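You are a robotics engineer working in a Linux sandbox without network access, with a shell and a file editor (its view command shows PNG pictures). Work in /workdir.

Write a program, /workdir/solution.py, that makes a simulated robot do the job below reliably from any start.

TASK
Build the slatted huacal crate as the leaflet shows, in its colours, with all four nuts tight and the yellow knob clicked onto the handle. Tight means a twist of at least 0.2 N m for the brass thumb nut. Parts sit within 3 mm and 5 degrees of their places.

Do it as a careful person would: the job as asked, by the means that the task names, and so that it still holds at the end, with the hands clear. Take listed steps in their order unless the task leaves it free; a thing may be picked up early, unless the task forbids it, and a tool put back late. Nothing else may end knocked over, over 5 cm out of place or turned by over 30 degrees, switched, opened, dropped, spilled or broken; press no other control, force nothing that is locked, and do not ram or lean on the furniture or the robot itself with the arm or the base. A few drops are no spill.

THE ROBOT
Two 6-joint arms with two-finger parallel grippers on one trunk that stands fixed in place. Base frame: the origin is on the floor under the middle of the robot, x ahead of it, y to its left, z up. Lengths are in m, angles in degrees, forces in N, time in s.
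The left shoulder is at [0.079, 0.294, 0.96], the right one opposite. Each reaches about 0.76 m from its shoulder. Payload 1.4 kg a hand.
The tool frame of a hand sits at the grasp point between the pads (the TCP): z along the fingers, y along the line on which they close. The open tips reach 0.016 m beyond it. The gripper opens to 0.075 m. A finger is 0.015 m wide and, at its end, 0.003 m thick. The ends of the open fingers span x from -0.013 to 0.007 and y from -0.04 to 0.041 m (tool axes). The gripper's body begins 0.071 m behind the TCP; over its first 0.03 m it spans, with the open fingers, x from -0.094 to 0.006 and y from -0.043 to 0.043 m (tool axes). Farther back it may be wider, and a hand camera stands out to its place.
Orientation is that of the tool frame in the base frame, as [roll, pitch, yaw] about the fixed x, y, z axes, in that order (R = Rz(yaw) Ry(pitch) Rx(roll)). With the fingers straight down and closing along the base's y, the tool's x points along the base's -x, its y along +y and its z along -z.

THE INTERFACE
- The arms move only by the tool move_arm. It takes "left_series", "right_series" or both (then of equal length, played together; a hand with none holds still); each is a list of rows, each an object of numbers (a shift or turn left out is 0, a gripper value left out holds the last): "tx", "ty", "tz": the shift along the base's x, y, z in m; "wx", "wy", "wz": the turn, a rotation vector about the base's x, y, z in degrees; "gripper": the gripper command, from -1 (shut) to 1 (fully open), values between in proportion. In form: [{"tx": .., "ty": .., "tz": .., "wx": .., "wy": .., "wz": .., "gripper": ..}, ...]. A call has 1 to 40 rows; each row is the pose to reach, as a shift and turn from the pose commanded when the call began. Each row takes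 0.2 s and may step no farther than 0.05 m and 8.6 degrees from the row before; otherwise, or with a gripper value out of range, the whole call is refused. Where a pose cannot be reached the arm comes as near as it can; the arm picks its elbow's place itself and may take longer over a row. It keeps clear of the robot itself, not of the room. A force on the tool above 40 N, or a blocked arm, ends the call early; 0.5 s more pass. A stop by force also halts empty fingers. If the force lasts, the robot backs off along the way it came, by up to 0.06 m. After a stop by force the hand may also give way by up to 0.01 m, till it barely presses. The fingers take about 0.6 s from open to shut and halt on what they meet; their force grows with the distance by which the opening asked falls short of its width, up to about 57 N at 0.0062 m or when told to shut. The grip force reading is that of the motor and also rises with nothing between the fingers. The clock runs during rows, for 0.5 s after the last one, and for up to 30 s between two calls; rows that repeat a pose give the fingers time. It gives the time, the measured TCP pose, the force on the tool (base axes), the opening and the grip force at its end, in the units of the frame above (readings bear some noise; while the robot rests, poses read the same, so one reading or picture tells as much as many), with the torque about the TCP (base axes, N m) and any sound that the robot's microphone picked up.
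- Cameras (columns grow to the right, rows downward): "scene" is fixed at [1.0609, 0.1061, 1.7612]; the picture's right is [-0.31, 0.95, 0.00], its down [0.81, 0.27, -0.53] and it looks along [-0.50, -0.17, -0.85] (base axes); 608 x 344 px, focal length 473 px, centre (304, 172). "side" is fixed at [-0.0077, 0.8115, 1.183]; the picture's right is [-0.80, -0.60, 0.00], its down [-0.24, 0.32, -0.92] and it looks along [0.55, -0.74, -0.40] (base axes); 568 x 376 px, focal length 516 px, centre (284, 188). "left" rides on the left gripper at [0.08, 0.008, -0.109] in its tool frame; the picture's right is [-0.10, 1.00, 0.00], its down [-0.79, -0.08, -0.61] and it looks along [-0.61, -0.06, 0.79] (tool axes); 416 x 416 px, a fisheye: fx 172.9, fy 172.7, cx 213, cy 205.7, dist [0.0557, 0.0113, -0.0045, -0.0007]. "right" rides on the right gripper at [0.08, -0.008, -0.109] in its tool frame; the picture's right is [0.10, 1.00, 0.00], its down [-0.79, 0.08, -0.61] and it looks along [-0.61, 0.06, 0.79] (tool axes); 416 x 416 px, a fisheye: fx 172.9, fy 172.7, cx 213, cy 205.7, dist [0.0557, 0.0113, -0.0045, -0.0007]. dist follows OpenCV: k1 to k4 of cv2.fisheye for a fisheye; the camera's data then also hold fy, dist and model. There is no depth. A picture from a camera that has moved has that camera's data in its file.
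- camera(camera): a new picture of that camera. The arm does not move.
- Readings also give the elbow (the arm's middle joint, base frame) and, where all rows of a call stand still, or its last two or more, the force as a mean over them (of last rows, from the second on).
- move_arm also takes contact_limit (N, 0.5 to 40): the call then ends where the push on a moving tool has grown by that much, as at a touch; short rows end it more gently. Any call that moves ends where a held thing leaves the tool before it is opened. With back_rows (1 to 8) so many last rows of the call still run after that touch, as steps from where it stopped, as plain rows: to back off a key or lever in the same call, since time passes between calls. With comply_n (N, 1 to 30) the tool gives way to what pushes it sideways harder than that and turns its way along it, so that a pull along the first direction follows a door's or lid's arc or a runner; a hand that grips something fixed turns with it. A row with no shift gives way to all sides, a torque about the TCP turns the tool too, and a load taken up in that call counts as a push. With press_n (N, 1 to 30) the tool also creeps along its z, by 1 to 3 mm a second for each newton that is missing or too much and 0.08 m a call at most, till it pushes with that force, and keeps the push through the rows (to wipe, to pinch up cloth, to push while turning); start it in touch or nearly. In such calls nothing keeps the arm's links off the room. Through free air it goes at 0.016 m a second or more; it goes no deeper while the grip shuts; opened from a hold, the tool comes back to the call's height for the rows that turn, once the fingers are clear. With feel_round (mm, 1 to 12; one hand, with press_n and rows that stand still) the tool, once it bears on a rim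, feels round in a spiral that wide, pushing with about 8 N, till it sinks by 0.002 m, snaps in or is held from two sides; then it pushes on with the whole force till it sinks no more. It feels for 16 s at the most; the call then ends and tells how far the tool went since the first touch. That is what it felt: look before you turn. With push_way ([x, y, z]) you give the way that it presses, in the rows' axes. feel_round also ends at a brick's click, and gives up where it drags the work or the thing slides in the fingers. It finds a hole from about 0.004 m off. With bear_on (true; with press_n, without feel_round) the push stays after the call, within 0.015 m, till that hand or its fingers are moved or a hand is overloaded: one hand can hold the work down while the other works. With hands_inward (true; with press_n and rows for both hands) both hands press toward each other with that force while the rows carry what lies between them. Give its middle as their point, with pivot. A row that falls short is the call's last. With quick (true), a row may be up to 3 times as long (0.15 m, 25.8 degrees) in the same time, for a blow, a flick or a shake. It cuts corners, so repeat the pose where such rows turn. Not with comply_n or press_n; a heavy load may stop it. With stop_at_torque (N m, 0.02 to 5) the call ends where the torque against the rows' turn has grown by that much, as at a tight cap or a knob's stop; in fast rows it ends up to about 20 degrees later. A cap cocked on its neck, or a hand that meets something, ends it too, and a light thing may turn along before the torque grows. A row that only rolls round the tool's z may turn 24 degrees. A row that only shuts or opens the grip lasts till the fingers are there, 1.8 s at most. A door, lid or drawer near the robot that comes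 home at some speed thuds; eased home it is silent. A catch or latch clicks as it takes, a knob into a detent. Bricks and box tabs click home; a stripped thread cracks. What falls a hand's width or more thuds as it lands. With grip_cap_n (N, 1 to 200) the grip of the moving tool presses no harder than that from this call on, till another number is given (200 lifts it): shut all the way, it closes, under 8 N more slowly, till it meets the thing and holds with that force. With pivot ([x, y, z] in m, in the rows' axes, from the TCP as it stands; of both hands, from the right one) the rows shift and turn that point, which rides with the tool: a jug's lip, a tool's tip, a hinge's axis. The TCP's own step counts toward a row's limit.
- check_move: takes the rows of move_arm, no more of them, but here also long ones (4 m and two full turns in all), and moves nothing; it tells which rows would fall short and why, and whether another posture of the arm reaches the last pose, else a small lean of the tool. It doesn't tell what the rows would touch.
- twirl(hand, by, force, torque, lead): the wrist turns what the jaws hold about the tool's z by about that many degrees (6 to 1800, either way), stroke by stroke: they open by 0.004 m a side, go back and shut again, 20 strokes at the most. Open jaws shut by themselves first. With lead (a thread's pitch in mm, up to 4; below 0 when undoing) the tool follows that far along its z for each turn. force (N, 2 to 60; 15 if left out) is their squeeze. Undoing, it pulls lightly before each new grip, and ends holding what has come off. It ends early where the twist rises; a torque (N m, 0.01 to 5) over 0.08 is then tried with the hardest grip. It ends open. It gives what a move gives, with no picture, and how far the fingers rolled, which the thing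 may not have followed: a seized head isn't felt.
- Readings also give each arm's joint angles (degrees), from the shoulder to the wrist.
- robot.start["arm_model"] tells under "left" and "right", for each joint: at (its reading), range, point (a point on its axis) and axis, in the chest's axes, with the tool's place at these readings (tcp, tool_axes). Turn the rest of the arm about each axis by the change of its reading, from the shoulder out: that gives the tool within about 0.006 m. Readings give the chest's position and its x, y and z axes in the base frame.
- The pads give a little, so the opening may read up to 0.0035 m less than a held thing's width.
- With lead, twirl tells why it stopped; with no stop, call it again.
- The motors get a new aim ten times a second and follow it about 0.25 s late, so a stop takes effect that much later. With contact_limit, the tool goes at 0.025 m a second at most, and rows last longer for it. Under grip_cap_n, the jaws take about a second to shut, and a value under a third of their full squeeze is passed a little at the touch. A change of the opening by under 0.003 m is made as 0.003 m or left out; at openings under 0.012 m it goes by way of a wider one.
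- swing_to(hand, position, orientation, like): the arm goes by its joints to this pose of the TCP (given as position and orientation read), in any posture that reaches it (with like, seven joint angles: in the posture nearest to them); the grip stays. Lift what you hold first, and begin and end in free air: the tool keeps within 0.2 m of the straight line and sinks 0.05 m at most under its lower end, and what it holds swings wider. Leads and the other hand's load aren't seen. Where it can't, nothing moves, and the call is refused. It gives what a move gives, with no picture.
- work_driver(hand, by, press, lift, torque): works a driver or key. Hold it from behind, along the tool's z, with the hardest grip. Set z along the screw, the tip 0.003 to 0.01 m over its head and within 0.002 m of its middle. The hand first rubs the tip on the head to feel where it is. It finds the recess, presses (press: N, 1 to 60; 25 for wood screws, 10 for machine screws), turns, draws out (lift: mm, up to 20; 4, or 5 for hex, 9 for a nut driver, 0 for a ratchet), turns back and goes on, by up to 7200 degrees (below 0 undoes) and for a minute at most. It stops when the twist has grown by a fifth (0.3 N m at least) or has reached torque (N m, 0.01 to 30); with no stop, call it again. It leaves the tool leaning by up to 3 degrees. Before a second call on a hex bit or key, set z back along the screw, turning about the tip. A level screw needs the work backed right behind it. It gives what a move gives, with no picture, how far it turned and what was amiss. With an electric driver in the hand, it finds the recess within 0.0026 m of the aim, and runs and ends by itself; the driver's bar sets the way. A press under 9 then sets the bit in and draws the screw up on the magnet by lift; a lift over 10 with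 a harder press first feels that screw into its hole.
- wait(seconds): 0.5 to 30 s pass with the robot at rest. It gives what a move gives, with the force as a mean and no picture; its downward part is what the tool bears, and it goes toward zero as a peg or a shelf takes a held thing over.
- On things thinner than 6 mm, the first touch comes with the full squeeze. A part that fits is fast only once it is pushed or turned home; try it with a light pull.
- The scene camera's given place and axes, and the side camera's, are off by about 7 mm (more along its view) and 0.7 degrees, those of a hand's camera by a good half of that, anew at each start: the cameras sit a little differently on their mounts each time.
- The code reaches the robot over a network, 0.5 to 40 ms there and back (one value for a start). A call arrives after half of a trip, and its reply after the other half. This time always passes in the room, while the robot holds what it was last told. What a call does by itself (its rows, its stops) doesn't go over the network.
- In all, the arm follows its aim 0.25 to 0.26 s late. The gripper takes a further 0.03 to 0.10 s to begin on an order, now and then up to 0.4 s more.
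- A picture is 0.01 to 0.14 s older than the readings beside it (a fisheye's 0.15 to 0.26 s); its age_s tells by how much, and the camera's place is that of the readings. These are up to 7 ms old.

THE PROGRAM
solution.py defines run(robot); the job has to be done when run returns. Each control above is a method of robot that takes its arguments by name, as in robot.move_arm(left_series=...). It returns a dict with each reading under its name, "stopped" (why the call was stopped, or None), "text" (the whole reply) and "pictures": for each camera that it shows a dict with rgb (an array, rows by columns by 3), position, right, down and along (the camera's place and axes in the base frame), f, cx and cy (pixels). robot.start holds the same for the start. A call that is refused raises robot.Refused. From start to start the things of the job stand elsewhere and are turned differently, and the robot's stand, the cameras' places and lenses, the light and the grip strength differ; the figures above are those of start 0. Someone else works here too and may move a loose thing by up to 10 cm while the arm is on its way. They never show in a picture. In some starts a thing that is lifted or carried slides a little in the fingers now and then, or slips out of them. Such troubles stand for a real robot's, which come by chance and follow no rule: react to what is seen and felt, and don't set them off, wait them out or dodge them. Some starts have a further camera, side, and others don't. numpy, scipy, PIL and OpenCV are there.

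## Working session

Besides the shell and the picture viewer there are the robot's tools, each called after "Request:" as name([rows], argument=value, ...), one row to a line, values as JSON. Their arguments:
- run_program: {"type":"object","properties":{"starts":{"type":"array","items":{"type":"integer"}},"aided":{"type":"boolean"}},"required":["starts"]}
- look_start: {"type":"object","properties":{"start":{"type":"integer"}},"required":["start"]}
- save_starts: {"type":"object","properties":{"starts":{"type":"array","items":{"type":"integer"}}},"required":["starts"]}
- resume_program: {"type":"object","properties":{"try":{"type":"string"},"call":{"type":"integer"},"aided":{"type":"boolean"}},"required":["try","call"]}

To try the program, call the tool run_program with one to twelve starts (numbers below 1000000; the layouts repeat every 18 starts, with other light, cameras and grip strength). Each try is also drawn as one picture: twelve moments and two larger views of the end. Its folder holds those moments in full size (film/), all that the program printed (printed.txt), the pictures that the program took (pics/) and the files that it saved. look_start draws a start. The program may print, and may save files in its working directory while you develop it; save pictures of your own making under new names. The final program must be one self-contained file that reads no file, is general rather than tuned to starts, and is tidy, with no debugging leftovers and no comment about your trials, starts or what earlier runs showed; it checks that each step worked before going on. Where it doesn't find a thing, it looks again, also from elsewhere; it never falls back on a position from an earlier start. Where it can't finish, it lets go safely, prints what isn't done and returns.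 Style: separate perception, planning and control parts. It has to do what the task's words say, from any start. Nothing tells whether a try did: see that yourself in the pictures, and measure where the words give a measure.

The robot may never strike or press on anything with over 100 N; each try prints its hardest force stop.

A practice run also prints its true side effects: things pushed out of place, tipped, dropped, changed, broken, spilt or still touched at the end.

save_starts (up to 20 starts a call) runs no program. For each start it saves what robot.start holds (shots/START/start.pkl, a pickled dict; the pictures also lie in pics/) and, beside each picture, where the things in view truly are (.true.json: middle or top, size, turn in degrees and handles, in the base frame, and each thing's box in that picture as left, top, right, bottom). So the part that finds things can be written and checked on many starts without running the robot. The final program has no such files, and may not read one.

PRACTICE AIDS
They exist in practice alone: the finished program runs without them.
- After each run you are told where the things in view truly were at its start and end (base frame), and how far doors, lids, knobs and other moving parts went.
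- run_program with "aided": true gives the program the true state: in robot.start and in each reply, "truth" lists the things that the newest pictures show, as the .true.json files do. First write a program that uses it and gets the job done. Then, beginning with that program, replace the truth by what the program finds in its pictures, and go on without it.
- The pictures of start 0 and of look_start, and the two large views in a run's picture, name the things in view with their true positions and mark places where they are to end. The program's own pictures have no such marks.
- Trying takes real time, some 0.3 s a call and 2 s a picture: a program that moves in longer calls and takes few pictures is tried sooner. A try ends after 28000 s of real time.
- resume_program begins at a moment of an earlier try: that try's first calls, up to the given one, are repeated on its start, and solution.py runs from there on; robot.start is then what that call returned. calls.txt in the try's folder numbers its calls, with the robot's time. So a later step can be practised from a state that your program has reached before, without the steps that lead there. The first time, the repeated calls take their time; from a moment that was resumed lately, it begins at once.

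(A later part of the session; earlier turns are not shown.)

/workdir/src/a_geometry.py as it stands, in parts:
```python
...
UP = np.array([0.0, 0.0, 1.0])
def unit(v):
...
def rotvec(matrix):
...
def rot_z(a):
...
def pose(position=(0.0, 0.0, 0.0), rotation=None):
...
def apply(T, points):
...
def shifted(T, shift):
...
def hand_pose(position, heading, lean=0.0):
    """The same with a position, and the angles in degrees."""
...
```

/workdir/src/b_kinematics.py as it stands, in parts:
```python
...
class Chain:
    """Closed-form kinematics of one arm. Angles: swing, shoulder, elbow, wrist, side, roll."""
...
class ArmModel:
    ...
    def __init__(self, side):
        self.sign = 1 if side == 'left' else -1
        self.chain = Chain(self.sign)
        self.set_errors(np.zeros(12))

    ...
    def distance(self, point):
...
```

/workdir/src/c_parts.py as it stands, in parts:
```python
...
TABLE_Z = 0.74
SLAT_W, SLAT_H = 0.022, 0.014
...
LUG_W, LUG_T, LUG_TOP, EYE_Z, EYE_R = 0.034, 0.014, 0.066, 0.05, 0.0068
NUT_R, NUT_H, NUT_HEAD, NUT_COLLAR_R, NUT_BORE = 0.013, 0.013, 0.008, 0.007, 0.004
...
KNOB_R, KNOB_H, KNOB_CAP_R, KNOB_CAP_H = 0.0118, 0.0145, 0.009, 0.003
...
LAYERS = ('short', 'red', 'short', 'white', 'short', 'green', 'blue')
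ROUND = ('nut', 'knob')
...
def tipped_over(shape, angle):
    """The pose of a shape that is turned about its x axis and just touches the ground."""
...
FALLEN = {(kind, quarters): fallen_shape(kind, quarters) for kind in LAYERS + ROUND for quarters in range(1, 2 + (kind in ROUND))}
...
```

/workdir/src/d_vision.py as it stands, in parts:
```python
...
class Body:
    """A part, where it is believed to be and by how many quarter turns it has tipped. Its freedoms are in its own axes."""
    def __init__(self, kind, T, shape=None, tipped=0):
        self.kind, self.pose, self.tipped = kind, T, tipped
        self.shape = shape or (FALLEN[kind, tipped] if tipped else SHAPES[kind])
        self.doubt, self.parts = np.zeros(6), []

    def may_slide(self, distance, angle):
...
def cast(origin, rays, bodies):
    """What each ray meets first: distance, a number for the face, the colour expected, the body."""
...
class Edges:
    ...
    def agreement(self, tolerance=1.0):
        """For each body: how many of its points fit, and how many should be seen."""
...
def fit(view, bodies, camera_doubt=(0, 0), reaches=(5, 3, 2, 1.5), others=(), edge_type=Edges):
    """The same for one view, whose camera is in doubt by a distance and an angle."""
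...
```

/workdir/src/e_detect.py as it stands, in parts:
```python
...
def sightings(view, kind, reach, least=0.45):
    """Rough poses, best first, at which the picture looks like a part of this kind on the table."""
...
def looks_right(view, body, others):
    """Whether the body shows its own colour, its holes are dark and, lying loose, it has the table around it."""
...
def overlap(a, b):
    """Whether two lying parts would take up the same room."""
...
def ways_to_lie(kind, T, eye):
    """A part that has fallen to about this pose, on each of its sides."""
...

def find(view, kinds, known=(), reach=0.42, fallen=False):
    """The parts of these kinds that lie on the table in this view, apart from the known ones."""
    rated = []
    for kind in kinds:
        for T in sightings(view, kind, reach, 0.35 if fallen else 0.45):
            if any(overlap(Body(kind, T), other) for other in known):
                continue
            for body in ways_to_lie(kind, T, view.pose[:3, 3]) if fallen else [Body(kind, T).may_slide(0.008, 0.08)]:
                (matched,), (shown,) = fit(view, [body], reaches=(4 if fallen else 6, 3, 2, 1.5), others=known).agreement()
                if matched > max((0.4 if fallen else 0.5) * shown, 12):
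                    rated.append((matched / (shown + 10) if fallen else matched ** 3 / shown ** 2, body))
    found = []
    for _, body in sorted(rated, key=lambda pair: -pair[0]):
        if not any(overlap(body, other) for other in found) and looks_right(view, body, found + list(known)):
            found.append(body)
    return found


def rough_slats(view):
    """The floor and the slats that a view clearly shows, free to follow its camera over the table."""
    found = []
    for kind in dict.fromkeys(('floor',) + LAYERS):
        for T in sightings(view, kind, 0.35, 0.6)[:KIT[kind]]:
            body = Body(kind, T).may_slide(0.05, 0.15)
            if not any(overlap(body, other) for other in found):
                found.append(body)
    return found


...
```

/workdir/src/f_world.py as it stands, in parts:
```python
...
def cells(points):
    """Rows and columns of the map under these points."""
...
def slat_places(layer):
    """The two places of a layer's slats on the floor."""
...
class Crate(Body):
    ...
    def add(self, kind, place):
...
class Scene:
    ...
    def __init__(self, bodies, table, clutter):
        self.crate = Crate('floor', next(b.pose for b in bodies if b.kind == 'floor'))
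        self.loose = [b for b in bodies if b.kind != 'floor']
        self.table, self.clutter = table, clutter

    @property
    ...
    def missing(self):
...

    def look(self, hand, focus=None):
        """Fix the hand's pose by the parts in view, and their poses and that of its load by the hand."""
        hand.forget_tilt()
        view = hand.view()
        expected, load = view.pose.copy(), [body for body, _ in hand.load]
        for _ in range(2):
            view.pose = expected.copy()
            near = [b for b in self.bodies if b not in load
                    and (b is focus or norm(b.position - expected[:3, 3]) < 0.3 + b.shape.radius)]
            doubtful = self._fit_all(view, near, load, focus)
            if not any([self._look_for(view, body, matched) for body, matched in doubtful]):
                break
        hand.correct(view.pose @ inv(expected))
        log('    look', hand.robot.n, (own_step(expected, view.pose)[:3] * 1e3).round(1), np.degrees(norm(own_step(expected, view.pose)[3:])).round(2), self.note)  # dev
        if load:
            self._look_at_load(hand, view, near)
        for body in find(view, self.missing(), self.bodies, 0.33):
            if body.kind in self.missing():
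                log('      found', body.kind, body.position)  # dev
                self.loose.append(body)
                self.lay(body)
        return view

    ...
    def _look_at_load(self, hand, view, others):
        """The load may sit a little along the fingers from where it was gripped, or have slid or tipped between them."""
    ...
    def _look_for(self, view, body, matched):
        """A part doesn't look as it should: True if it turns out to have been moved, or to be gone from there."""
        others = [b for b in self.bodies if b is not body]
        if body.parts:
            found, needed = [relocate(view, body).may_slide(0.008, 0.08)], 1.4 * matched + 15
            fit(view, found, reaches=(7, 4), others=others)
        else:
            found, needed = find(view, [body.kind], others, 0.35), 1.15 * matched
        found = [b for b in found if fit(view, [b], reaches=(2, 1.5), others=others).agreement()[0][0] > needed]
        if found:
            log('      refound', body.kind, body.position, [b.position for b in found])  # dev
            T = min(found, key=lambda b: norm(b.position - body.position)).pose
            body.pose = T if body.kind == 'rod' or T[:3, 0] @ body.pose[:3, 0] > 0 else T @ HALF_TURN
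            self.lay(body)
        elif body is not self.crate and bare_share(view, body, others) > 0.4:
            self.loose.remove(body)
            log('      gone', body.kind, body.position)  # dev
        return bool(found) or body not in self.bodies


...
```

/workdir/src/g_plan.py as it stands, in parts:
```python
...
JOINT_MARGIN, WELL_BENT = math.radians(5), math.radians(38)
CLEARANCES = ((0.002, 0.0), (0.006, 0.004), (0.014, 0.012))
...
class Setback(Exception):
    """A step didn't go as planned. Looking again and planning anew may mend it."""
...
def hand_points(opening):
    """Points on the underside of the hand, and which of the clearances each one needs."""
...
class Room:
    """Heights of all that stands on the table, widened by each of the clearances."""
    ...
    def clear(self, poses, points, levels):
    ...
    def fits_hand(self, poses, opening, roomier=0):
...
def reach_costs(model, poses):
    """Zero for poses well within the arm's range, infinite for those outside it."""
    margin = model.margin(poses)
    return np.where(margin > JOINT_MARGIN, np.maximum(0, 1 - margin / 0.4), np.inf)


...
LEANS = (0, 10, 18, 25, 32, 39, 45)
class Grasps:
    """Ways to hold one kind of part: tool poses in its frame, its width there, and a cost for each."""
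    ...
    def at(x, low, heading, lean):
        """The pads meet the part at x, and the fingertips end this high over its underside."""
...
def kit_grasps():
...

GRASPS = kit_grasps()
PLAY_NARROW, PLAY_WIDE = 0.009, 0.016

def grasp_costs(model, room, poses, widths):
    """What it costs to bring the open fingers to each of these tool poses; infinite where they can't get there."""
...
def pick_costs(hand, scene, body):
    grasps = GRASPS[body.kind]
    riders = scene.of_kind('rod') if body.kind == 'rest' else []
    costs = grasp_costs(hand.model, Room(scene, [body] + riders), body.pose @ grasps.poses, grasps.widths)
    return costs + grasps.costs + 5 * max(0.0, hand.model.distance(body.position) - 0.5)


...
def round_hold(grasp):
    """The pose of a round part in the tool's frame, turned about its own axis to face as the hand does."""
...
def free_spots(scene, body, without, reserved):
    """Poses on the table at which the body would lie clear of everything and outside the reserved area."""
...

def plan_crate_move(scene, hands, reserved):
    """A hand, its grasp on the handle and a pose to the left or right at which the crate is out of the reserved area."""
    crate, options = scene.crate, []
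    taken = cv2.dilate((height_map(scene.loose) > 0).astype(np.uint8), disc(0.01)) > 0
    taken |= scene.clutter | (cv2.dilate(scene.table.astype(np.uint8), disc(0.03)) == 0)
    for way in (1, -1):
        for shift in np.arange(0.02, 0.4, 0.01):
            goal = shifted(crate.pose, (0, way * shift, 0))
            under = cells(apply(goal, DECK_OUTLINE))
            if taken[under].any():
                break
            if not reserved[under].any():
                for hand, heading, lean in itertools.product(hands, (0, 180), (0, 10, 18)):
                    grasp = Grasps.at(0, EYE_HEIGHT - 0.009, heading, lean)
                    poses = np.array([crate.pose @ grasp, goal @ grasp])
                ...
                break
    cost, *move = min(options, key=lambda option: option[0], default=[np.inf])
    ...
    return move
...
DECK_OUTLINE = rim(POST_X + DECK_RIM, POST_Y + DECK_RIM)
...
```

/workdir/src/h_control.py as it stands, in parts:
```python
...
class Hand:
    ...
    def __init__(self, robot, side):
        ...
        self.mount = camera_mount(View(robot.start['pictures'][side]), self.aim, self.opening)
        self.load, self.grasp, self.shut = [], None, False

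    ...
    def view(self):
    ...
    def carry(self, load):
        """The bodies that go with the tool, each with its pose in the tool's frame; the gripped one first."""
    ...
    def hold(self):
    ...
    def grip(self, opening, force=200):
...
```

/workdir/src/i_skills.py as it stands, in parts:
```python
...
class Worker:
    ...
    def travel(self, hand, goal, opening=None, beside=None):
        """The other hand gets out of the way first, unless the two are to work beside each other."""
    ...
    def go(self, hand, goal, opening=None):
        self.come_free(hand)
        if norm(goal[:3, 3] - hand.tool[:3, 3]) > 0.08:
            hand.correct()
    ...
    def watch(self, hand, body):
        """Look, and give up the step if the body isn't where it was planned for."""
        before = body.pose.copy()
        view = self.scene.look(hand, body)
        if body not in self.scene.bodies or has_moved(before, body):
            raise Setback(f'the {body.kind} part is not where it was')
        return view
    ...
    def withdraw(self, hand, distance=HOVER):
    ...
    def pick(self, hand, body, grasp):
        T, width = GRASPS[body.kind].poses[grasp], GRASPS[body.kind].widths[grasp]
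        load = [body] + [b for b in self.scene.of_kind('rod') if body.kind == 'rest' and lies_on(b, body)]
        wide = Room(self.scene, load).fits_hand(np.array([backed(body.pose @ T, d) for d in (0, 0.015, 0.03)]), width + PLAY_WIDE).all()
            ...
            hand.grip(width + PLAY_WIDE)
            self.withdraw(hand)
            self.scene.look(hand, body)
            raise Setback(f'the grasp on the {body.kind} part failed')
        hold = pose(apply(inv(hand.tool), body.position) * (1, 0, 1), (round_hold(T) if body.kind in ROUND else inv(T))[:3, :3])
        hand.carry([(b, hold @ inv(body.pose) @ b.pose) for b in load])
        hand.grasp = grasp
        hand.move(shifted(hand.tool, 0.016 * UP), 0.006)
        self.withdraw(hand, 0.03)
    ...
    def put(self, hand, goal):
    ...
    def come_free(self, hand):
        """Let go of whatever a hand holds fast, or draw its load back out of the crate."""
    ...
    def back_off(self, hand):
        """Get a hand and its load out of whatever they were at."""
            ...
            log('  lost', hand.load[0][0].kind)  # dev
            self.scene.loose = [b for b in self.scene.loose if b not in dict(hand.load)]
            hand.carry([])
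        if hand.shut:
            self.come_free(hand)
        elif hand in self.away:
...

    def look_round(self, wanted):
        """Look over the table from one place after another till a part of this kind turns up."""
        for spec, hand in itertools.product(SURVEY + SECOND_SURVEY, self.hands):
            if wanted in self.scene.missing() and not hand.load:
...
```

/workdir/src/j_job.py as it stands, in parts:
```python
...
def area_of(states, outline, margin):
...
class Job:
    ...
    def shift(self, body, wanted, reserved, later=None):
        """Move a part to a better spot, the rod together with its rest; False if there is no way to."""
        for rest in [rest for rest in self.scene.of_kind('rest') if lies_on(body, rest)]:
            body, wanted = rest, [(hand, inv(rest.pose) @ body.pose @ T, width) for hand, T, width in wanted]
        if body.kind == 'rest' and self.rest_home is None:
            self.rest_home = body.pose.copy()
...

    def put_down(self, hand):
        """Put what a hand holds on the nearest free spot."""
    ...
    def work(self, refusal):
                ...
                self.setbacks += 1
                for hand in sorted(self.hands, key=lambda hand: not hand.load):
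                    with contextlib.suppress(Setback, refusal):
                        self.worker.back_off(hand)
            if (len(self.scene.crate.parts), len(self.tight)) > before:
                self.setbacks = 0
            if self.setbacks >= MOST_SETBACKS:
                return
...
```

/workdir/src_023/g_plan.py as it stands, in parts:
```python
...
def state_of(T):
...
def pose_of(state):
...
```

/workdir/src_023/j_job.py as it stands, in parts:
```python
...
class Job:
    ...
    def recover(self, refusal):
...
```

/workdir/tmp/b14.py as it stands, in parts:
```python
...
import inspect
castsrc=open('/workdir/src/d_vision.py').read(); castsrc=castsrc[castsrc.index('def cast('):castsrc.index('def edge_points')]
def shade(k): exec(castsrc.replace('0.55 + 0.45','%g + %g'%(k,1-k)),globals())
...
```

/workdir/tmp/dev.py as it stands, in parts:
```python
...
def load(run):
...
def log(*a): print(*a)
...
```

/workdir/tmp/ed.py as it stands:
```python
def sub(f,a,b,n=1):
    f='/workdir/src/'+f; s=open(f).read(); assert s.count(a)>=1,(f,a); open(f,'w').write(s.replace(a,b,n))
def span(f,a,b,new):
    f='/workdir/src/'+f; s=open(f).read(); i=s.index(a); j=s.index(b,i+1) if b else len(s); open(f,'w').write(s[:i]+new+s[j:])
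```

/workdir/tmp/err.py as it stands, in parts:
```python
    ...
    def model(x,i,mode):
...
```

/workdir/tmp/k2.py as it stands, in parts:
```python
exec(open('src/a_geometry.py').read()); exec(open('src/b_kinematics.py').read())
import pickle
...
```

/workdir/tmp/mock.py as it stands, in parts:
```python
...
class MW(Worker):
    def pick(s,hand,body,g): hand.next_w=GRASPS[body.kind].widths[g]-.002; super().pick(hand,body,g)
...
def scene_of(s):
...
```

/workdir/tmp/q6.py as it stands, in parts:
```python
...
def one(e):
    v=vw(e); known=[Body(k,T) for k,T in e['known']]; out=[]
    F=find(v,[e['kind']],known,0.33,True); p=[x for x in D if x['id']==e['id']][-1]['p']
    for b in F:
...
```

View /workdir/tmp/a.png

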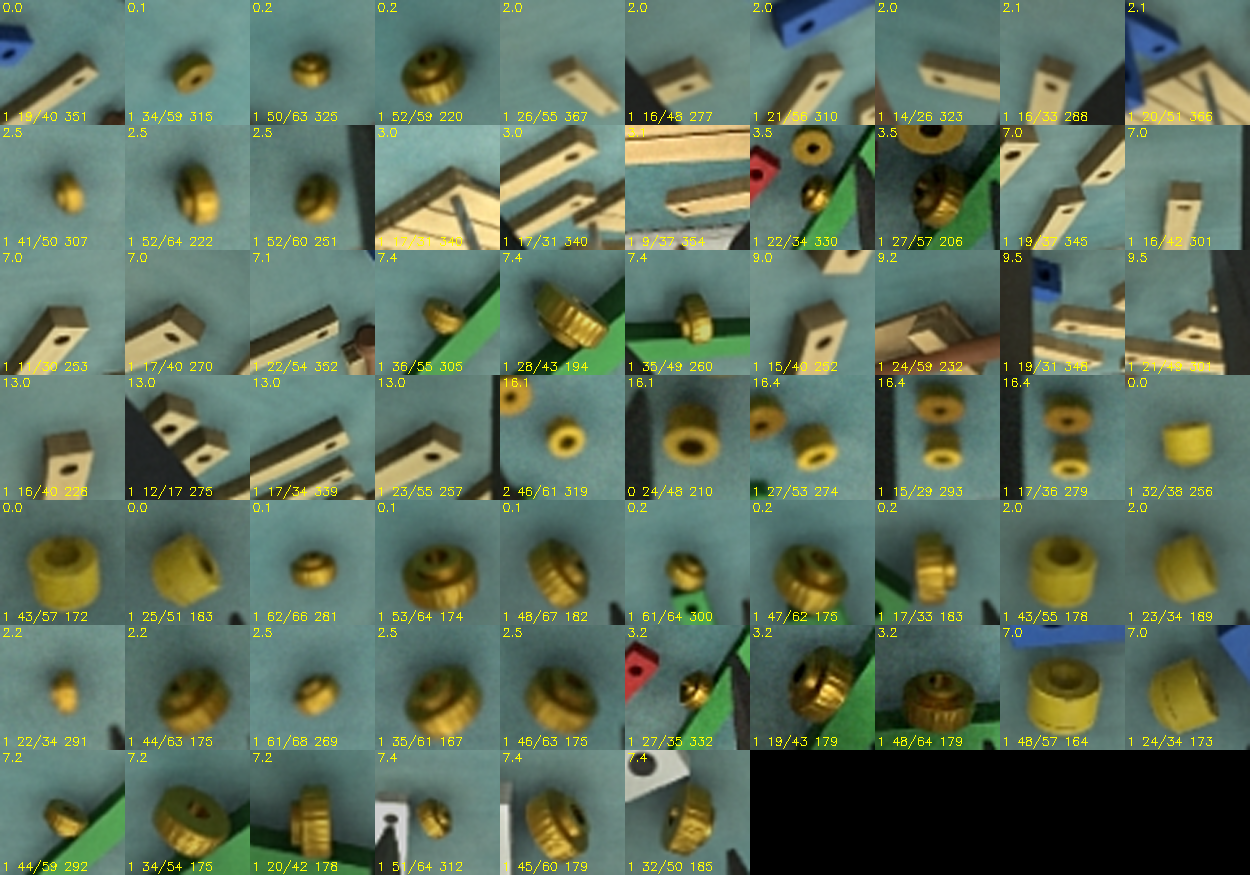

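```bash
cd /workdir; cat > tmp/p1.py <<'EOF'
exec(open('/workdir/tmp/ed.py').read())
span('e_detect.py','def find(view','def rough_slats','''def find(view, kinds, known=(), reach=0.42, fallen=()):
    """The parts of these kinds that lie on the table in this view, apart from the known ones; fallen kinds on any side."""
    eye, rated = view.pose[:3, 3], []
    for kind in kinds:
        for T in sightings(view, kind, reach, 0.35 if kind in fallen else 0.45):
            if any(overlap(Body(kind, T), other) for other in known):
                continue
            if kind not in fallen:
                body = Body(kind, T).may_slide(0.008, 0.08)
                (matched,), (shown,) = fit(view, [body], reaches=(6, 3, 2, 1.5), others=known).agreement()
                rated += [(matched ** 3 / shown ** 2, body)] if matched > max(0.5 * shown, 12) else []
            elif kind not in ROUND or cast(eye, unit([T[:3, 3] + NUT_H * UP - eye]), known)[3][0] < 0:
                for body in ways_to_lie(kind, T, eye):
                    (matched,), (shown,) = fit(view, [body], reaches=(4, 3, 2, 1.5), others=known).agreement()
                    rated += [(matched / (shown + 10), body)] if matched > max(0.4 * shown, 15) else []
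    found = []
    for _, body in sorted(rated, key=lambda pair: -pair[0]):
        if not any(overlap(body, other) for other in found) and looks_right(view, body, found + list(known)):
            found.append(body)
    return found


''')
sub('d_vision.py',"self.doubt, self.parts = np.zeros(6), []","self.doubt, self.parts, self.unsure = np.zeros(6), [], False")
sub('f_world.py',"        self.table, self.clutter = table, clutter\n","        self.table, self.clutter, self.fallen = table, clutter, set()\n")
sub('f_world.py','''    def look(self, hand, focus=None):''','''    def lose(self, body):
        """Forget where a part is; when it turns up again, it may lie on any side."""
        self.loose = [b for b in self.loose if b is not body]
        self.fallen |= {body.kind} & {kind for kind, _ in FALLEN}

    def look(self, hand, focus=None):''')
sub('f_world.py','''        if load:
            self._look_at_load(hand, view, near)
        for body in find(view, self.missing(), self.bodies, 0.33):
            if body.kind in self.missing():
                log('      found', body.kind, body.position)  # dev
''','''        if load and not load[0].tipped:
            self._look_at_load(hand, view, near)
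        for body in find(view, self.missing(), self.bodies, 0.33, self.fallen):
            if body.kind in self.missing():
                body.unsure = body.kind in self.fallen and body.kind in ROUND and norm(body.position - expected[:3, 3]) > 0.23
                log('      found', body.kind, body.position, 'tipped', body.tipped, 'unsure', body.unsure)  # dev
''')
sub('f_world.py',"found, needed = find(view, [body.kind], others, 0.35), 1.15 * matched","found, needed = [] if body.tipped else find(view, [body.kind], others, 0.35), 1.15 * matched")
# planning
sub('b_kinematics.py','''        self.chain = Chain(self.sign)
''','''        self.chain, self.troubles = Chain(self.sign), []
''')
sub('g_plan.py','''    """Zero for poses well within the arm's range, infinite for those outside it."""
    margin = model.margin(poses)
    return np.where(margin > JOINT_MARGIN, np.maximum(0, 1 - margin / 0.4), np.inf)
''','''    """Zero for poses well within the arm's range, more near those at which it has just failed, infinite outside its range."""
    margin = model.margin(poses)
    shunned = sum(np.exp(-(((poses - T) * (2, 2, 2, 25)) ** 2).sum((-2, -1))) for T in model.troubles)
    return np.where(margin > JOINT_MARGIN, np.maximum(0, 1 - margin / 0.4) + 1.5 * shunned, np.inf)
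''')
sub('g_plan.py','''GRASPS = kit_grasps()
''','''def fallen_grasps(kind, tipped):
    """Grasps from which the hand can turn a fallen part about its x axis: a slat by banking, the others by leaning."""
    if kind == 'blue':
        y, low, width = -0.038, 0.003, LUG_W
    elif kind in ROUND:
        y, low, width = *((-0.002, 0.005) if tipped == 1 else (0, 0.002)), 2 * (NUT_R if kind == 'nut' else KNOB_R)
    else:
        return Grasps([(Grasps.at(x, 0.012, heading, lean), SLAT_H, 8 * abs(x) + abs(lean - 18) / 100)
                       for x in (0, 0.03, -0.03) for heading in (0, 180) for lean in LEANS[::2]])
    return Grasps([(shifted(Grasps.at(0, low, heading, lean), (0, y, 0)), width, 0.2 * (lean < 0))
                   for heading in (90, 270) for lean in (-38, -32, 32, 39, 45)])


GRASPS = kit_grasps()
FALLEN_GRASPS = {key: fallen_grasps(*key) for key in FALLEN}
''')
sub('g_plan.py','''    grasps = GRASPS[body.kind]
    riders =''','''    grasps = GRASPS[body.kind]
    if body.tipped or body.unsure:
        return np.full(len(grasps.costs), np.inf)
    riders =''')
sub('g_plan.py','''def plan_crate_move(''','''def plan_inspection(scene, hands, body):
    """A hand and its pose for a look at a fallen part from close above, or None."""
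    room, options = Room(scene), []
    for hand in hands:
        bearing, least = math.degrees(hand.model.bearing(body.position)), 0.055 if body.kind in ROUND else 0.13
        for lift, turn, lean in itertools.product((0, 0.03, 0.06, 0.1), (0, 30, -30, 60, -60), (5, 18, 32, 45)):
            T = hand_pose(body.position * (1, 1, 0) + (TABLE_Z + least + lift) * UP, bearing + turn, lean)
            cost = reach_costs(hand.model, T) + 10 * lift + abs(turn) / 200 + abs(lean - 15) / 100 + hand.model.distance(body.position)
            if np.isfinite(cost) and room.fits_hand(T, 0.04, 1):
                options.append((cost + (hand.load != []) * 10, hand, T))
    return min(options, key=lambda option: option[0])[1:] if options else None


def turned_release(body, grasp, width):
    """The pose over its spot in which a fallen part, held like this, is let go to drop on its next side, and a cost."""
    points, levels = hand_points(round(width + PLAY_NARROW, 3))
    is_slat = body.kind in LAYERS[:-1]
    for angle in (90, 83, 77, 70, 60, 52)[:6 if is_slat else 3 if body.tipped == 2 else 4]:
        for way in (-1, 1)[:2 if is_slat or body.tipped == 2 else 1]:
            T = tipped_over(body.shape, way * math.radians(angle))
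            lift = max(0.0, 0.001 - (apply(T @ grasp, points)[:, 2] - np.array(CLEARANCES)[levels, 1]).min())
            if lift < (0.002 if is_slat else 0.005):
                yield shifted(T, lift * UP), (90 - angle) / 15 + 100 * lift


def plan_righting(scene, hands, body, reserved):
    """A hand, the fallen part's pose as it is to be taken, a grasp, and its pose when it is let go; or None."""
    grasps, room = FALLEN_GRASPS[body.kind, body.tipped], Room(scene, [body])
    lying = np.array([body.pose @ pose(rotation=rot_z(a)) for a in np.radians(np.arange(0, 360, 15 if body.tipped == 2 else 360))])
    spots = free_spots(scene, body, [body], reserved)
    spots = spots[np.argsort(norm(spots[:, :3, 3] - body.position, axis=1))[:6000]]
    options = []
    for hand, (g, grasp) in itertools.product(hands, enumerate(grasps.poses)):
        costs = grasps.costs[g] + grasp_costs(hand.model, room, lying @ grasp, np.full(len(lying), grasps.widths[g]))
        worth = 3 * norm(spots[:, :2, 3] - hand.model.chain.base[:2] - (0.34, 0), axis=1) + norm(spots[:, :3, 3] - body.position, axis=1)
        for release, cost in itertools.islice(turned_release(body, grasp, grasps.widths[g]), 2 * np.isfinite(costs.min())):
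            total = costs.min() + cost + worth + reach_costs(hand.model, spots @ release @ grasp)
            options += [(total[s], hand, lying[costs.argmin()], g, spots[s] @ release) for s in np.argsort(total)[:200] if np.isfinite(total[s])]
    for _, hand, T, g, goal in sorted(options, key=lambda option: option[0]):
        if grasp_costs(hand.model, room, (goal @ grasps.poses[g])[None], grasps.widths[[g]])[0] < np.inf:
            return hand, T, g, goal
    return None


def plan_crate_move(''')
# control
sub('h_control.py',"self.load, self.grasp, self.shut = [], None, False","self.load, self.grasp, self.shut, self.errand = [], None, False, self.aim")
sub('i_skills.py','''        self.come_free(hand)
        if norm(goal''','''        hand.errand = goal
        self.come_free(hand)
        if norm(goal''')
sub('i_skills.py','''        T, width = GRASPS[body.kind].poses[grasp], GRASPS[body.kind].widths[grasp]
''','''        grasps = FALLEN_GRASPS[body.kind, body.tipped] if body.tipped else GRASPS[body.kind]
        T, width = grasps.poses[grasp], grasps.widths[grasp]
''')
sub('i_skills.py','''            self.scene.look(hand, body)
            raise Setback(f'the grasp on''','''            self.scene.look(hand, body)
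            body.unsure = (body.kind, 1) in FALLEN
            raise Setback(f'the grasp on''')
sub('i_skills.py','''        hold = pose(apply(inv(hand.tool), body.position) * (1, 0, 1), (round_hold(T) if body.kind in ROUND else inv(T))[:3, :3])
        hand.carry([(b, hold @ inv(body.pose) @ b.pose) for b in load])
        hand.grasp = grasp
''','''        hold = round_hold(T) if body.kind in ROUND and not body.tipped else inv(T)
        hold[:3, 3] = apply(inv(hand.tool), body.position) * (1, 0, 1)
        hand.carry([(b, hold @ inv(body.pose) @ b.pose) for b in load])
        hand.grasp = None if body.tipped else grasp
''')
sub('i_skills.py','''        self.withdraw(hand)
        self.watch(hand, body)

''','''        self.withdraw(hand)
        if body.tipped:
            self.inspect(body)
        else:
            self.watch(hand, body)

''')
sub('i_skills.py','''            self.scene.loose = [b for b in self.scene.loose if b not in dict(hand.load)]
            hand.carry([])
        if hand.shut:
''','''            for body, _ in hand.load:
                self.scene.lose(body)
            hand.carry([])
            hand.grip(0.04)
            self.scene.look(hand)
        if hand.shut:
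''')
sub('i_skills.py','''    def look_round(self, wanted):
        """Look over the table from one place after another till a part of this kind turns up."""
''','''    def inspect(self, body):
        """Find a part that may have fallen over anew, from close above."""
        look = plan_inspection(self.scene, self.hands, body)
        log('inspect', body.kind, body.position, look and look[0].side)  # dev
        body.unsure = False
        if look:
            self.travel(*look, 0.04)
            self.scene.lose(body)
            self.scene.look(look[0])
            if body.kind in self.scene.missing():
                raise Setback(f'the {body.kind} part is not where it was')

    def look_round(self, wanted):
        """Look over the table from one place after another till a part of this kind turns up."""
''')
sub('j_job.py','''        """Move a part to a better spot, the rod together with its rest; False if there is no way to."""
''','''        """Move a part to a better spot, the rod together with its rest; False if there is no way to."""
        if body.unsure or body.tipped:
            return self.recover(body, reserved)
''')
sub('j_job.py','''    def put_down(self, hand):''','''    def recover(self, body, reserved):
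        """Make sure how a fallen part lies, or turn it by a quarter toward upright; False if there is no way to."""
        if body.unsure:
            self.worker.inspect(body)
            return True
        righting = plan_righting(self.scene, self.hands, body, reserved)
        if righting:
            hand, body.pose, grasp, goal = righting
            self.worker.pick(hand, body, grasp)
            self.worker.put(hand, goal)
        return bool(righting)

    def put_down(self, hand):''')
sub('j_job.py','''                for hand in sorted(self.hands, key=lambda hand: not hand.load):
                    with contextlib.suppress(Setback, refusal):
                        self.worker.back_off(hand)
            if (len(self.scene.crate.parts), len(self.tight)) > before:
                self.setbacks = 0
''','''                for hand in self.worker.away if self.setbacks > 1 else []:
                    hand.model.troubles.append(hand.errand)
                for hand in sorted(self.hands, key=lambda hand: not hand.load):
                    with contextlib.suppress(Setback, refusal):
                        self.worker.back_off(hand)
            if (len(self.scene.crate.parts), len(self.tight)) > before:
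                self.setbacks = 0
                for hand in self.hands:
                    hand.model.troubles.clear()
''')
EOF
python3 tmp/p1.py; sed -i "s/0.33,True)/0.33,[e['kind']])/" tmp/q5.py tmp/q6.py; cat > tmp/q7.py <<'EOF'
exec(open('/workdir/tmp/dev.py').read())
for key,G in FALLEN_GRASPS.items():
    if key[0] in('white','green'): continue
    b=Body(key[0],np.eye(4),tipped=key[1]); print(key)
    for g,T in enumerate(G.poses[:10]):
        R=list(turned_release(b,T,G.widths[g]))[:2]
        print('  ',g,'pick z',T[:3,2].round(2),[(np.degrees(rotvec(r))[0].round(),(r@T)[:3,2].round(2).tolist(),round(c,2)) for r,c in R])
EOF
python3 tmp/q7.py | sed 's/np.float64//g'; cat tmp/mock.py
```

```text
('short', 1)
   0 pick z [ 0.  0. -1.] [((-60.0), [0.0, -0.87, -0.5], 2.0), ((60.0), [0.0, 0.87, -0.5], 2.0)]
   1 pick z [ 0.31  0.   -0.95] [((-60.0), [0.31, -0.82, -0.48], 2.0), ((60.0), [0.31, 0.82, -0.48], 2.0)]
   2 pick z [ 0.53  0.   -0.85] [((-60.0), [0.53, -0.73, -0.42], (2.06)), ((60.0), [0.53, 0.73, -0.42], (2.06))]
   3 pick z [ 0.71  0.   -0.71] [((-52.0), [0.71, -0.56, -0.44], 2.53), ((52.0), [0.71, 0.56, -0.44], 2.53)]
   4 pick z [ 0.  0. -1.] [((-60.0), [0.0, -0.87, -0.5], 2.0), ((60.0), [0.0, 0.87, -0.5], 2.0)]
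   5 pick z [-0.31  0.   -0.95] [((-60.0), [-0.31, -0.82, -0.48], 2.0), ((60.0), [-0.31, 0.82, -0.48], 2.0)]
   6 pick z [-0.53  0.   -0.85] [((-60.0), [-0.53, -0.73, -0.42], (2.06)), ((60.0), [-0.53, 0.73, -0.42], (2.06))]
   7 pick z [-0.71  0.   -0.71] [((-52.0), [-0.71, -0.56, -0.44], 2.53), ((52.0), [-0.71, 0.56, -0.44], 2.53)]
   8 pick z [ 0.  0. -1.] [((-60.0), [0.0, -0.87, -0.5], 2.0), ((60.0), [0.0, 0.87, -0.5], 2.0)]
   9 pick z [ 0.31  0.   -0.95] [((-60.0), [0.31, -0.82, -0.48], 2.0), ((60.0), [0.31, 0.82, -0.48], 2.0)]
('red', 1)
   0 pick z [ 0.  0. -1.] [((-60.0), [0.0, -0.87, -0.5], 2.0), ((60.0), [0.0, 0.87, -0.5], 2.0)]
   1 pick z [ 0.31  0.   -0.95] [((-60.0), [0.31, -0.82, -0.48], 2.0), ((60.0), [0.31, 0.82, -0.48], 2.0)]
   2 pick z [ 0.53  0.   -0.85] [((-60.0), [0.53, -0.73, -0.42], (2.06)), ((60.0), [0.53, 0.73, -0.42], (2.06))]
   3 pick z [ 0.71  0.   -0.71] [((-52.0), [0.71, -0.56, -0.44], 2.53), ((52.0), [0.71, 0.56, -0.44], 2.53)]
   4 pick z [ 0.  0. -1.] [((-60.0), [0.0, -0.87, -0.5], 2.0), ((60.0), [0.0, 0.87, -0.5], 2.0)]
   5 pick z [-0.31  0.   -0.95] [((-60.0), [-0.31, -0.82, -0.48], 2.0), ((60.0), [-0.31, 0.82, -0.48], 2.0)]
   6 pick z [-0.53  0.   -0.85] [((-60.0), [-0.53, -0.73, -0.42], (2.06)), ((60.0), [-0.53, 0.73, -0.42], (2.06))]
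   7 pick z [-0.71  0.   -0.71] [((-52.0), [-0.71, -0.56, -0.44], 2.53), ((52.0), [-0.71, 0.56, -0.44], 2.53)]
   8 pick z [ 0.  0. -1.] [((-60.0), [0.0, -0.87, -0.5], 2.0), ((60.0), [0.0, 0.87, -0.5], 2.0)]
   9 pick z [ 0.31  0.   -0.95] [((-60.0), [0.31, -0.82, -0.48], 2.0), ((60.0), [0.31, 0.82, -0.48], 2.0)]
('blue', 1)
   0 pick z [-0.   -0.62 -0.79] []
   1 pick z [-0.   -0.53 -0.85] []
   2 pick z [ 0.    0.53 -0.85] [((-90.0), [0.0, -0.85, -0.53], (0.47)), ((-83.0), [0.0, -0.78, -0.63], 0.47)]
   3 pick z [ 0.    0.63 -0.78] [((-90.0), [0.0, -0.78, -0.63], 0.0), ((-83.0), [0.0, -0.69, -0.72], 0.47)]
   4 pick z [ 0.    0.71 -0.71] [((-90.0), [0.0, -0.71, -0.71], 0.0), ((-83.0), [0.0, -0.62, -0.79], 0.47)]
   5 pick z [ 0.    0.62 -0.79] [((-90.0), [0.0, -0.79, -0.62], 0.0), ((-83.0), [0.0, -0.71, -0.71], 0.47)]
   6 pick z [ 0.    0.53 -0.85] [((-90.0), [0.0, -0.85, -0.53], 0.0), ((-83.0), [0.0, -0.78, -0.63], 0.47)]
   7 pick z [-0.   -0.53 -0.85] []
   8 pick z [-0.   -0.63 -0.78] []
   9 pick z [-0.   -0.71 -0.71] []
('nut', 1)
   0 pick z [-0.   -0.62 -0.79] []
   1 pick z [-0.   -0.53 -0.85] []
   2 pick z [ 0.    0.53 -0.85] [((-70.0), [0.0, -0.62, -0.79], (1.35))]
   3 pick z [ 0.    0.63 -0.78] [((-77.0), [0.0, -0.62, -0.79], (0.93)), ((-70.0), [0.0, -0.52, -0.86], 1.33)]
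   4 pick z [ 0.    0.71 -0.71] [((-83.0), [0.0, -0.62, -0.79], (0.58)), ((-77.0), [0.0, -0.53, -0.85], 0.87)]
   5 pick z [ 0.    0.62 -0.79] [((-90.0), [0.0, -0.79, -0.62], 0.0), ((-83.0), [0.0, -0.71, -0.71], 0.47)]
   6 pick z [ 0.    0.53 -0.85] [((-83.0), [0.0, -0.78, -0.63], 0.47), ((-77.0), [0.0, -0.71, -0.71], 0.87)]
   7 pick z [-0.   -0.53 -0.85] []
   8 pick z [-0.   -0.63 -0.78] []
   9 pick z [-0.   -0.71 -0.71] []
('nut', 2)
   0 pick z [-0.   -0.62 -0.79] [((90.0), [-0.0, 0.79, -0.62], 0.0), ((83.0), [-0.0, 0.71, -0.71], 0.47)]
   1 pick z [-0.   -0.53 -0.85] [((83.0), [-0.0, 0.78, -0.63], 0.47), ((77.0), [-0.0, 0.71, -0.71], 0.87)]
   2 pick z [ 0.    0.53 -0.85] []
   3 pick z [ 0.    0.63 -0.78] [((-77.0), [0.0, -0.62, -0.79], 0.87)]
   4 pick z [ 0.    0.71 -0.71] [((-83.0), [0.0, -0.62, -0.79], 0.47), ((-77.0), [0.0, -0.53, -0.85], 0.87)]
   5 pick z [ 0.    0.62 -0.79] [((-90.0), [0.0, -0.79, -0.62], 0.0), ((-83.0), [0.0, -0.71, -0.71], 0.47)]
   6 pick z [ 0.    0.53 -0.85] [((-83.0), [0.0, -0.78, -0.63], 0.47), ((-77.0), [0.0, -0.71, -0.71], 0.87)]
   7 pick z [-0.   -0.53 -0.85] []
   8 pick z [-0.   -0.63 -0.78] [((77.0), [-0.0, 0.62, -0.79], 0.87)]
   9 pick z [-0.   -0.71 -0.71] [((83.0), [-0.0, 0.62, -0.79], 0.47), ((77.0), [-0.0, 0.53, -0.85], 0.87)]
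('knob', 1)
   0 pick z [-0.   -0.62 -0.79] []
   1 pick z [-0.   -0.53 -0.85] []
   2 pick z [ 0.    0.53 -0.85] [((-70.0), [0.0, -0.62, -0.79], 1.33)]
   3 pick z [ 0.    0.63 -0.78] [((-77.0), [0.0, -0.62, -0.79], 0.87), ((-70.0), [0.0, -0.52, -0.86], 1.33)]
   4 pick z [ 0.    0.71 -0.71] [((-83.0), [0.0, -0.62, -0.79], (0.5)), ((-77.0), [0.0, -0.53, -0.85], 0.87)]
   5 pick z [ 0.    0.62 -0.79] [((-90.0), [0.0, -0.79, -0.62], 0.0), ((-83.0), [0.0, -0.71, -0.71], 0.47)]
   6 pick z [ 0.    0.53 -0.85] [((-83.0), [0.0, -0.78, -0.63], 0.47), ((-77.0), [0.0, -0.71, -0.71], 0.87)]
   7 pick z [-0.   -0.53 -0.85] []
   8 pick z [-0.   -0.63 -0.78] []
   9 pick z [-0.   -0.71 -0.71] []
('knob', 2)
   0 pick z [-0.   -0.62 -0.79] [((90.0), [-0.0, 0.79, -0.62], 0.0), ((83.0), [-0.0, 0.71, -0.71], 0.47)]
   1 pick z [-0.   -0.53 -0.85] [((83.0), [-0.0, 0.78, -0.63], 0.47), ((77.0), [-0.0, 0.71, -0.71], 0.87)]
   2 pick z [ 0.    0.53 -0.85] []
   3 pick z [ 0.    0.63 -0.78] [((-77.0), [0.0, -0.62, -0.79], 0.87)]
   4 pick z [ 0.    0.71 -0.71] [((-83.0), [0.0, -0.62, -0.79], 0.47), ((-77.0), [0.0, -0.53, -0.85], 0.87)]
   5 pick z [ 0.    0.62 -0.79] [((-90.0), [0.0, -0.79, -0.62], 0.0), ((-83.0), [0.0, -0.71, -0.71], 0.47)]
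   6 pick z [ 0.    0.53 -0.85] [((-83.0), [0.0, -0.78, -0.63], 0.47), ((-77.0), [0.0, -0.71, -0.71], 0.87)]
   7 pick z [-0.   -0.53 -0.85] []
   8 pick z [-0.   -0.63 -0.78] [((77.0), [-0.0, 0.62, -0.79], 0.87)]
   9 pick z [-0.   -0.71 -0.71] [((83.0), [-0.0, 0.62, -0.79], 0.47), ((77.0), [-0.0, 0.53, -0.85], 0.87)]
exec(open('/workdir/tmp/dev.py').read())
LOG=[]; import re
def log(*a):
    if not str(a[0]).startswith('    '): LOG.append(a)
class MH(Hand):
    force=torque=np.zeros(3)
    def __init__(s,side):
        s.side=side; s.model=ArmModel(side); s.load=[]; s.shut=False; s.lag=np.zeros(6); s.reading={'time_s':0,'stopped':None,'text':''}; s.w=0; s.aim=None; s.robot=type("R",(),dict(camera=lambda s,**k:0,n=0))(); s.mount=pose((.08,0,-.109))
        s.reading[side+'_force']=np.zeros(3)
    def _read_pose(s): return s.aim
    opening=property(lambda s:s.w)
    def _send(s,aims,opening=None,**kw):
        for a in aims:
            if s.model.chain.margin(s.model.chain.inverse(a))<-.02: LOG.append(('LIMIT',s.side,np.degrees(s.model.chain.inverse(a)).round())); break
        s.aim=aims[-1]; s.reading['time_s']+=len(aims)*.2+.5; s.carry(s.load)
        if opening is not None: s.w=opening or (getattr(s,'next_w',0) if 'grip_cap_n' in kw else 0)
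        s.reading['stopped']='torque' if 'stop_at_torque' in kw else None
        return True
class MW(Worker):
    def pick(s,hand,body,g): hand.next_w=GRASPS[body.kind].widths[g]-.002; super().pick(hand,body,g)
    def pull_floor(s,hand,*a): hand.next_w=.006; super().pull_floor(hand,*a)
    def stroke(s,hand,*a): hand.next_w=.025; return super().stroke(hand,*a)
    def hold_crate(s,hand,*a): hand.next_w=.032; return super().hold_crate(hand,*a)
    def click_on(s,hand,*a): s.other(hand).next_w=.022; return super().click_on(hand,*a)
    def move_crate(s,hand,*a): hand.next_w=.011; return super().move_crate(hand,*a)
press_together=lambda *a:True; tip_shift=lambda *a:np.zeros(3)
Scene.look=lambda s,h,f=None:None
def mock_job(sc,H):
    J=Job(H,sc); J.worker=MW(H,sc); return J
def scene_of(s):
    d=pickle.load(open('/workdir/tmp/scenes.pkl','rb'))[s]; H=[MH('left'),MH('right')]
    for h,e in zip(H,d['errors']): h.model.set_errors(e); h.aim=h._nominal(mirrored(h,*PARK))
    return Scene([Body(k,T) for k,T in d['bodies']],d['table'],d['other']),H
def brief(a):
    if a[0]=='pick': return '%s:%s(%d,%d)'%(a[1][0],a[2],a[5]*1e3,a[6])
    if a[0]=='put': return '>%.2f,%.2f'%tuple(a[3][:2])
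    if a[0]=='pull': return 'PULL%s%d'%(a[1][0],np.linalg.norm(a[3])*100)
    if a[0]=='drag': return 'DRAG%s-%s%d'%(a[1][0],a[2],np.linalg.norm(a[4])*100)
    if a[0]=='crate': return 'CRATE%s%.2f'%(a[1][0],a[2][1])
    if a[0]=='thread': return '#'
    if a[0] in('nut','run down','tighten','hold','rod','knob'): return a[0].upper()[:4].strip()+a[1][0]+(str(a[3]) if a[0]=='nut' else '')
    return ' '.join(map(str,a))
if __name__=='__main__':
    exec(open('/workdir/tmp/lay.py').read().split("if __name__")[0].split('\n',1)[1]); ims=[]
    for s in map(int,sys.argv[1:]):
        sc,H=scene_of(s); J=mock_job(sc,H); LOG.clear(); t=time.time(); ims.append(plan_img(sc.bodies)); shown=False
        try:
            for k in range(80):
                if not J.step(): break
                if sc.crate.parts and not shown: ims.append(plan_img(sc.bodies)); shown=True
        except Setback as e: LOG.append(('SETBACK',e))
        if not shown: ims.append(plan_img(sc.bodies))
        ims.append(plan_img(sc.bodies))
        print(s,'cpu %.0f robot %.0f'%(time.time()-t,sum(h.reading['time_s'] for h in H)),re.sub(r'[lr]:(short|red|white|green|blue)\S+ #','#',' '.join(map(brief,LOG))).replace('# ','#').replace('l:nut(0,18) NUTl','N'))
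    mont(ims,'/workdir/tmp/a.png',3,.8)
```

```bash
cd /workdir; cat > tmp/p1.py <<'EOF'
exec(open('/workdir/tmp/ed.py').read())
span('g_plan.py','def turned_release','def plan_righting','''def releases(body, grasp, width):
    """Poses over a spot in which a fallen part, held like this, is turned so far that it drops on its next side, with costs."""
    points, levels = hand_points(round(width + PLAY_NARROW, 3))
    is_slat = body.kind in LAYERS[:-1]
    angles = (60, -60, 52, -52) if is_slat else (83, -83, 77, -77) if body.tipped == 2 else (-83, -77, -70)
    for angle in angles:
        T = tipped_over(body.shape, math.radians(angle))
        lift = max(0.0, 0.001 - (apply(T @ grasp, points)[:, 2] - np.array(CLEARANCES)[levels, 1]).min())
        if lift < (0.002 if is_slat else 0.005):
            yield shifted(T, lift * UP), (90 - abs(angle)) / 15 + 100 * lift


''')
sub('g_plan.py',"itertools.islice(turned_release(body, grasp, grasps.widths[g]), 2 * np.isfinite(costs.min())):","releases(body, grasp, grasps.widths[g]) if np.isfinite(costs.min()) else ():")
EOF
python3 tmp/p1.py; cat > tmp/q8.py <<'EOF'
exec(open('/workdir/tmp/mock.py').read().split("if __name__")[0])
rng=np.random.default_rng(1)
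sc,H=scene_of(2); sc.crate.pose=pose_of((0.37,0.035,math.pi/2))
for l,k in enumerate(LAYERS):
    for T in slat_places(l): sc.crate.add(k,T)
res=area_of([state_of(sc.crate.pose)],DECK_OUTLINE,0.02); near=area_of([state_of(sc.crate.pose)],DECK_OUTLINE,0.015)
for key in(('nut',1),('nut',2),('knob',1),('blue',1),('red',1),('short',1)):
    out=[]; t=time.time()
    for k in range(14):
        while True:
            b=Body(key[0],pose_of((rng.uniform(.25,.62),rng.uniform(-.5,.5),rng.uniform(0,6.3))),tipped=key[1])
            c=cells(apply(b.pose,b.shape.edges[:,:3]))
            if not near[c].any() and sc.table[c].all() and not sc.clutter[c].any(): break
        sc.loose=[b]; r=plan_righting(sc,H,b,res); i=plan_inspection(sc,H,b)
        out.append(('' if i else 'NOLOOK')+('%s%d:%d'%(r[0].side[0],r[2],np.degrees(np.arccos(r[3][2,2]))) if r else 'NONE%s'%state_of(b.pose).round(2)))
    print(key,'%.1fs'%((time.time()-t)/14),*out)
EOF
time python3 tmp/q8.py
```

```text
('nut', 1) 0.2s NONE[0.44 0.45 0.91] NONE[ 0.6  -0.19  2.67] l4:83 l5:83 l6:83 r6:83 NONE[ 0.33 -0.24 -1.56] l4:83 r5:83 r4:83 NONE[ 0.54  0.11 -0.5 ] NONE[0.26 0.03 2.89] r4:83 NONE[ 0.3   0.32 -1.98]
('nut', 2) 0.2s r4:83 r4:83 l4:83 r4:83 l4:83 r4:83 r4:83 l1:83 l4:83 l4:83 r4:83 r4:83 r4:83 l4:83
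('knob', 1) 0.1s NONE[ 0.57  0.13 -1.18] NONE[ 0.62 -0.26  1.62] NONE[ 0.28 -0.24 -1.48] NONE[ 0.51 -0.37  2.37] l4:83 r6:83 NONE[ 0.37 -0.19 -2.65] l4:83 NONE[ 0.53  0.1  -0.5 ] NONE[0.51 0.   0.49] NONE[ 0.43 -0.29  0.84] NONE[0.44 0.29 1.86] NONE[0.53 0.03 0.94] NONE[ 0.61 -0.1   1.86]
('blue', 1) 0.2s r2:83 r2:83 l2:83 NONE[0.43 0.47 1.8 ] NONE[ 0.53 -0.06  1.32] NONE[ 0.58 -0.48  1.91] r2:83 l2:83 NONE[0.38 0.26 0.17] l2:83 l2:83 NONE[0.36 0.28 1.58] NONE[ 0.54  0.03 -2.43] r2:83
('red', 1) 0.3s r1:59 l6:59 l1:59 r1:59 r1:59 r1:59 r1:59 r1:59 l6:59 r2:59 l2:59 l1:59 l5:59 r1:59
('short', 1) 0.3s l3:52 r5:59 l6:59 r5:59 r5:59 r0:59 r1:59 r5:59 r5:59 l5:59 l14:59 r1:59 l5:59 r6:59
real	0m19.413s
user	0m18.694s
sys	0m0.712s
```

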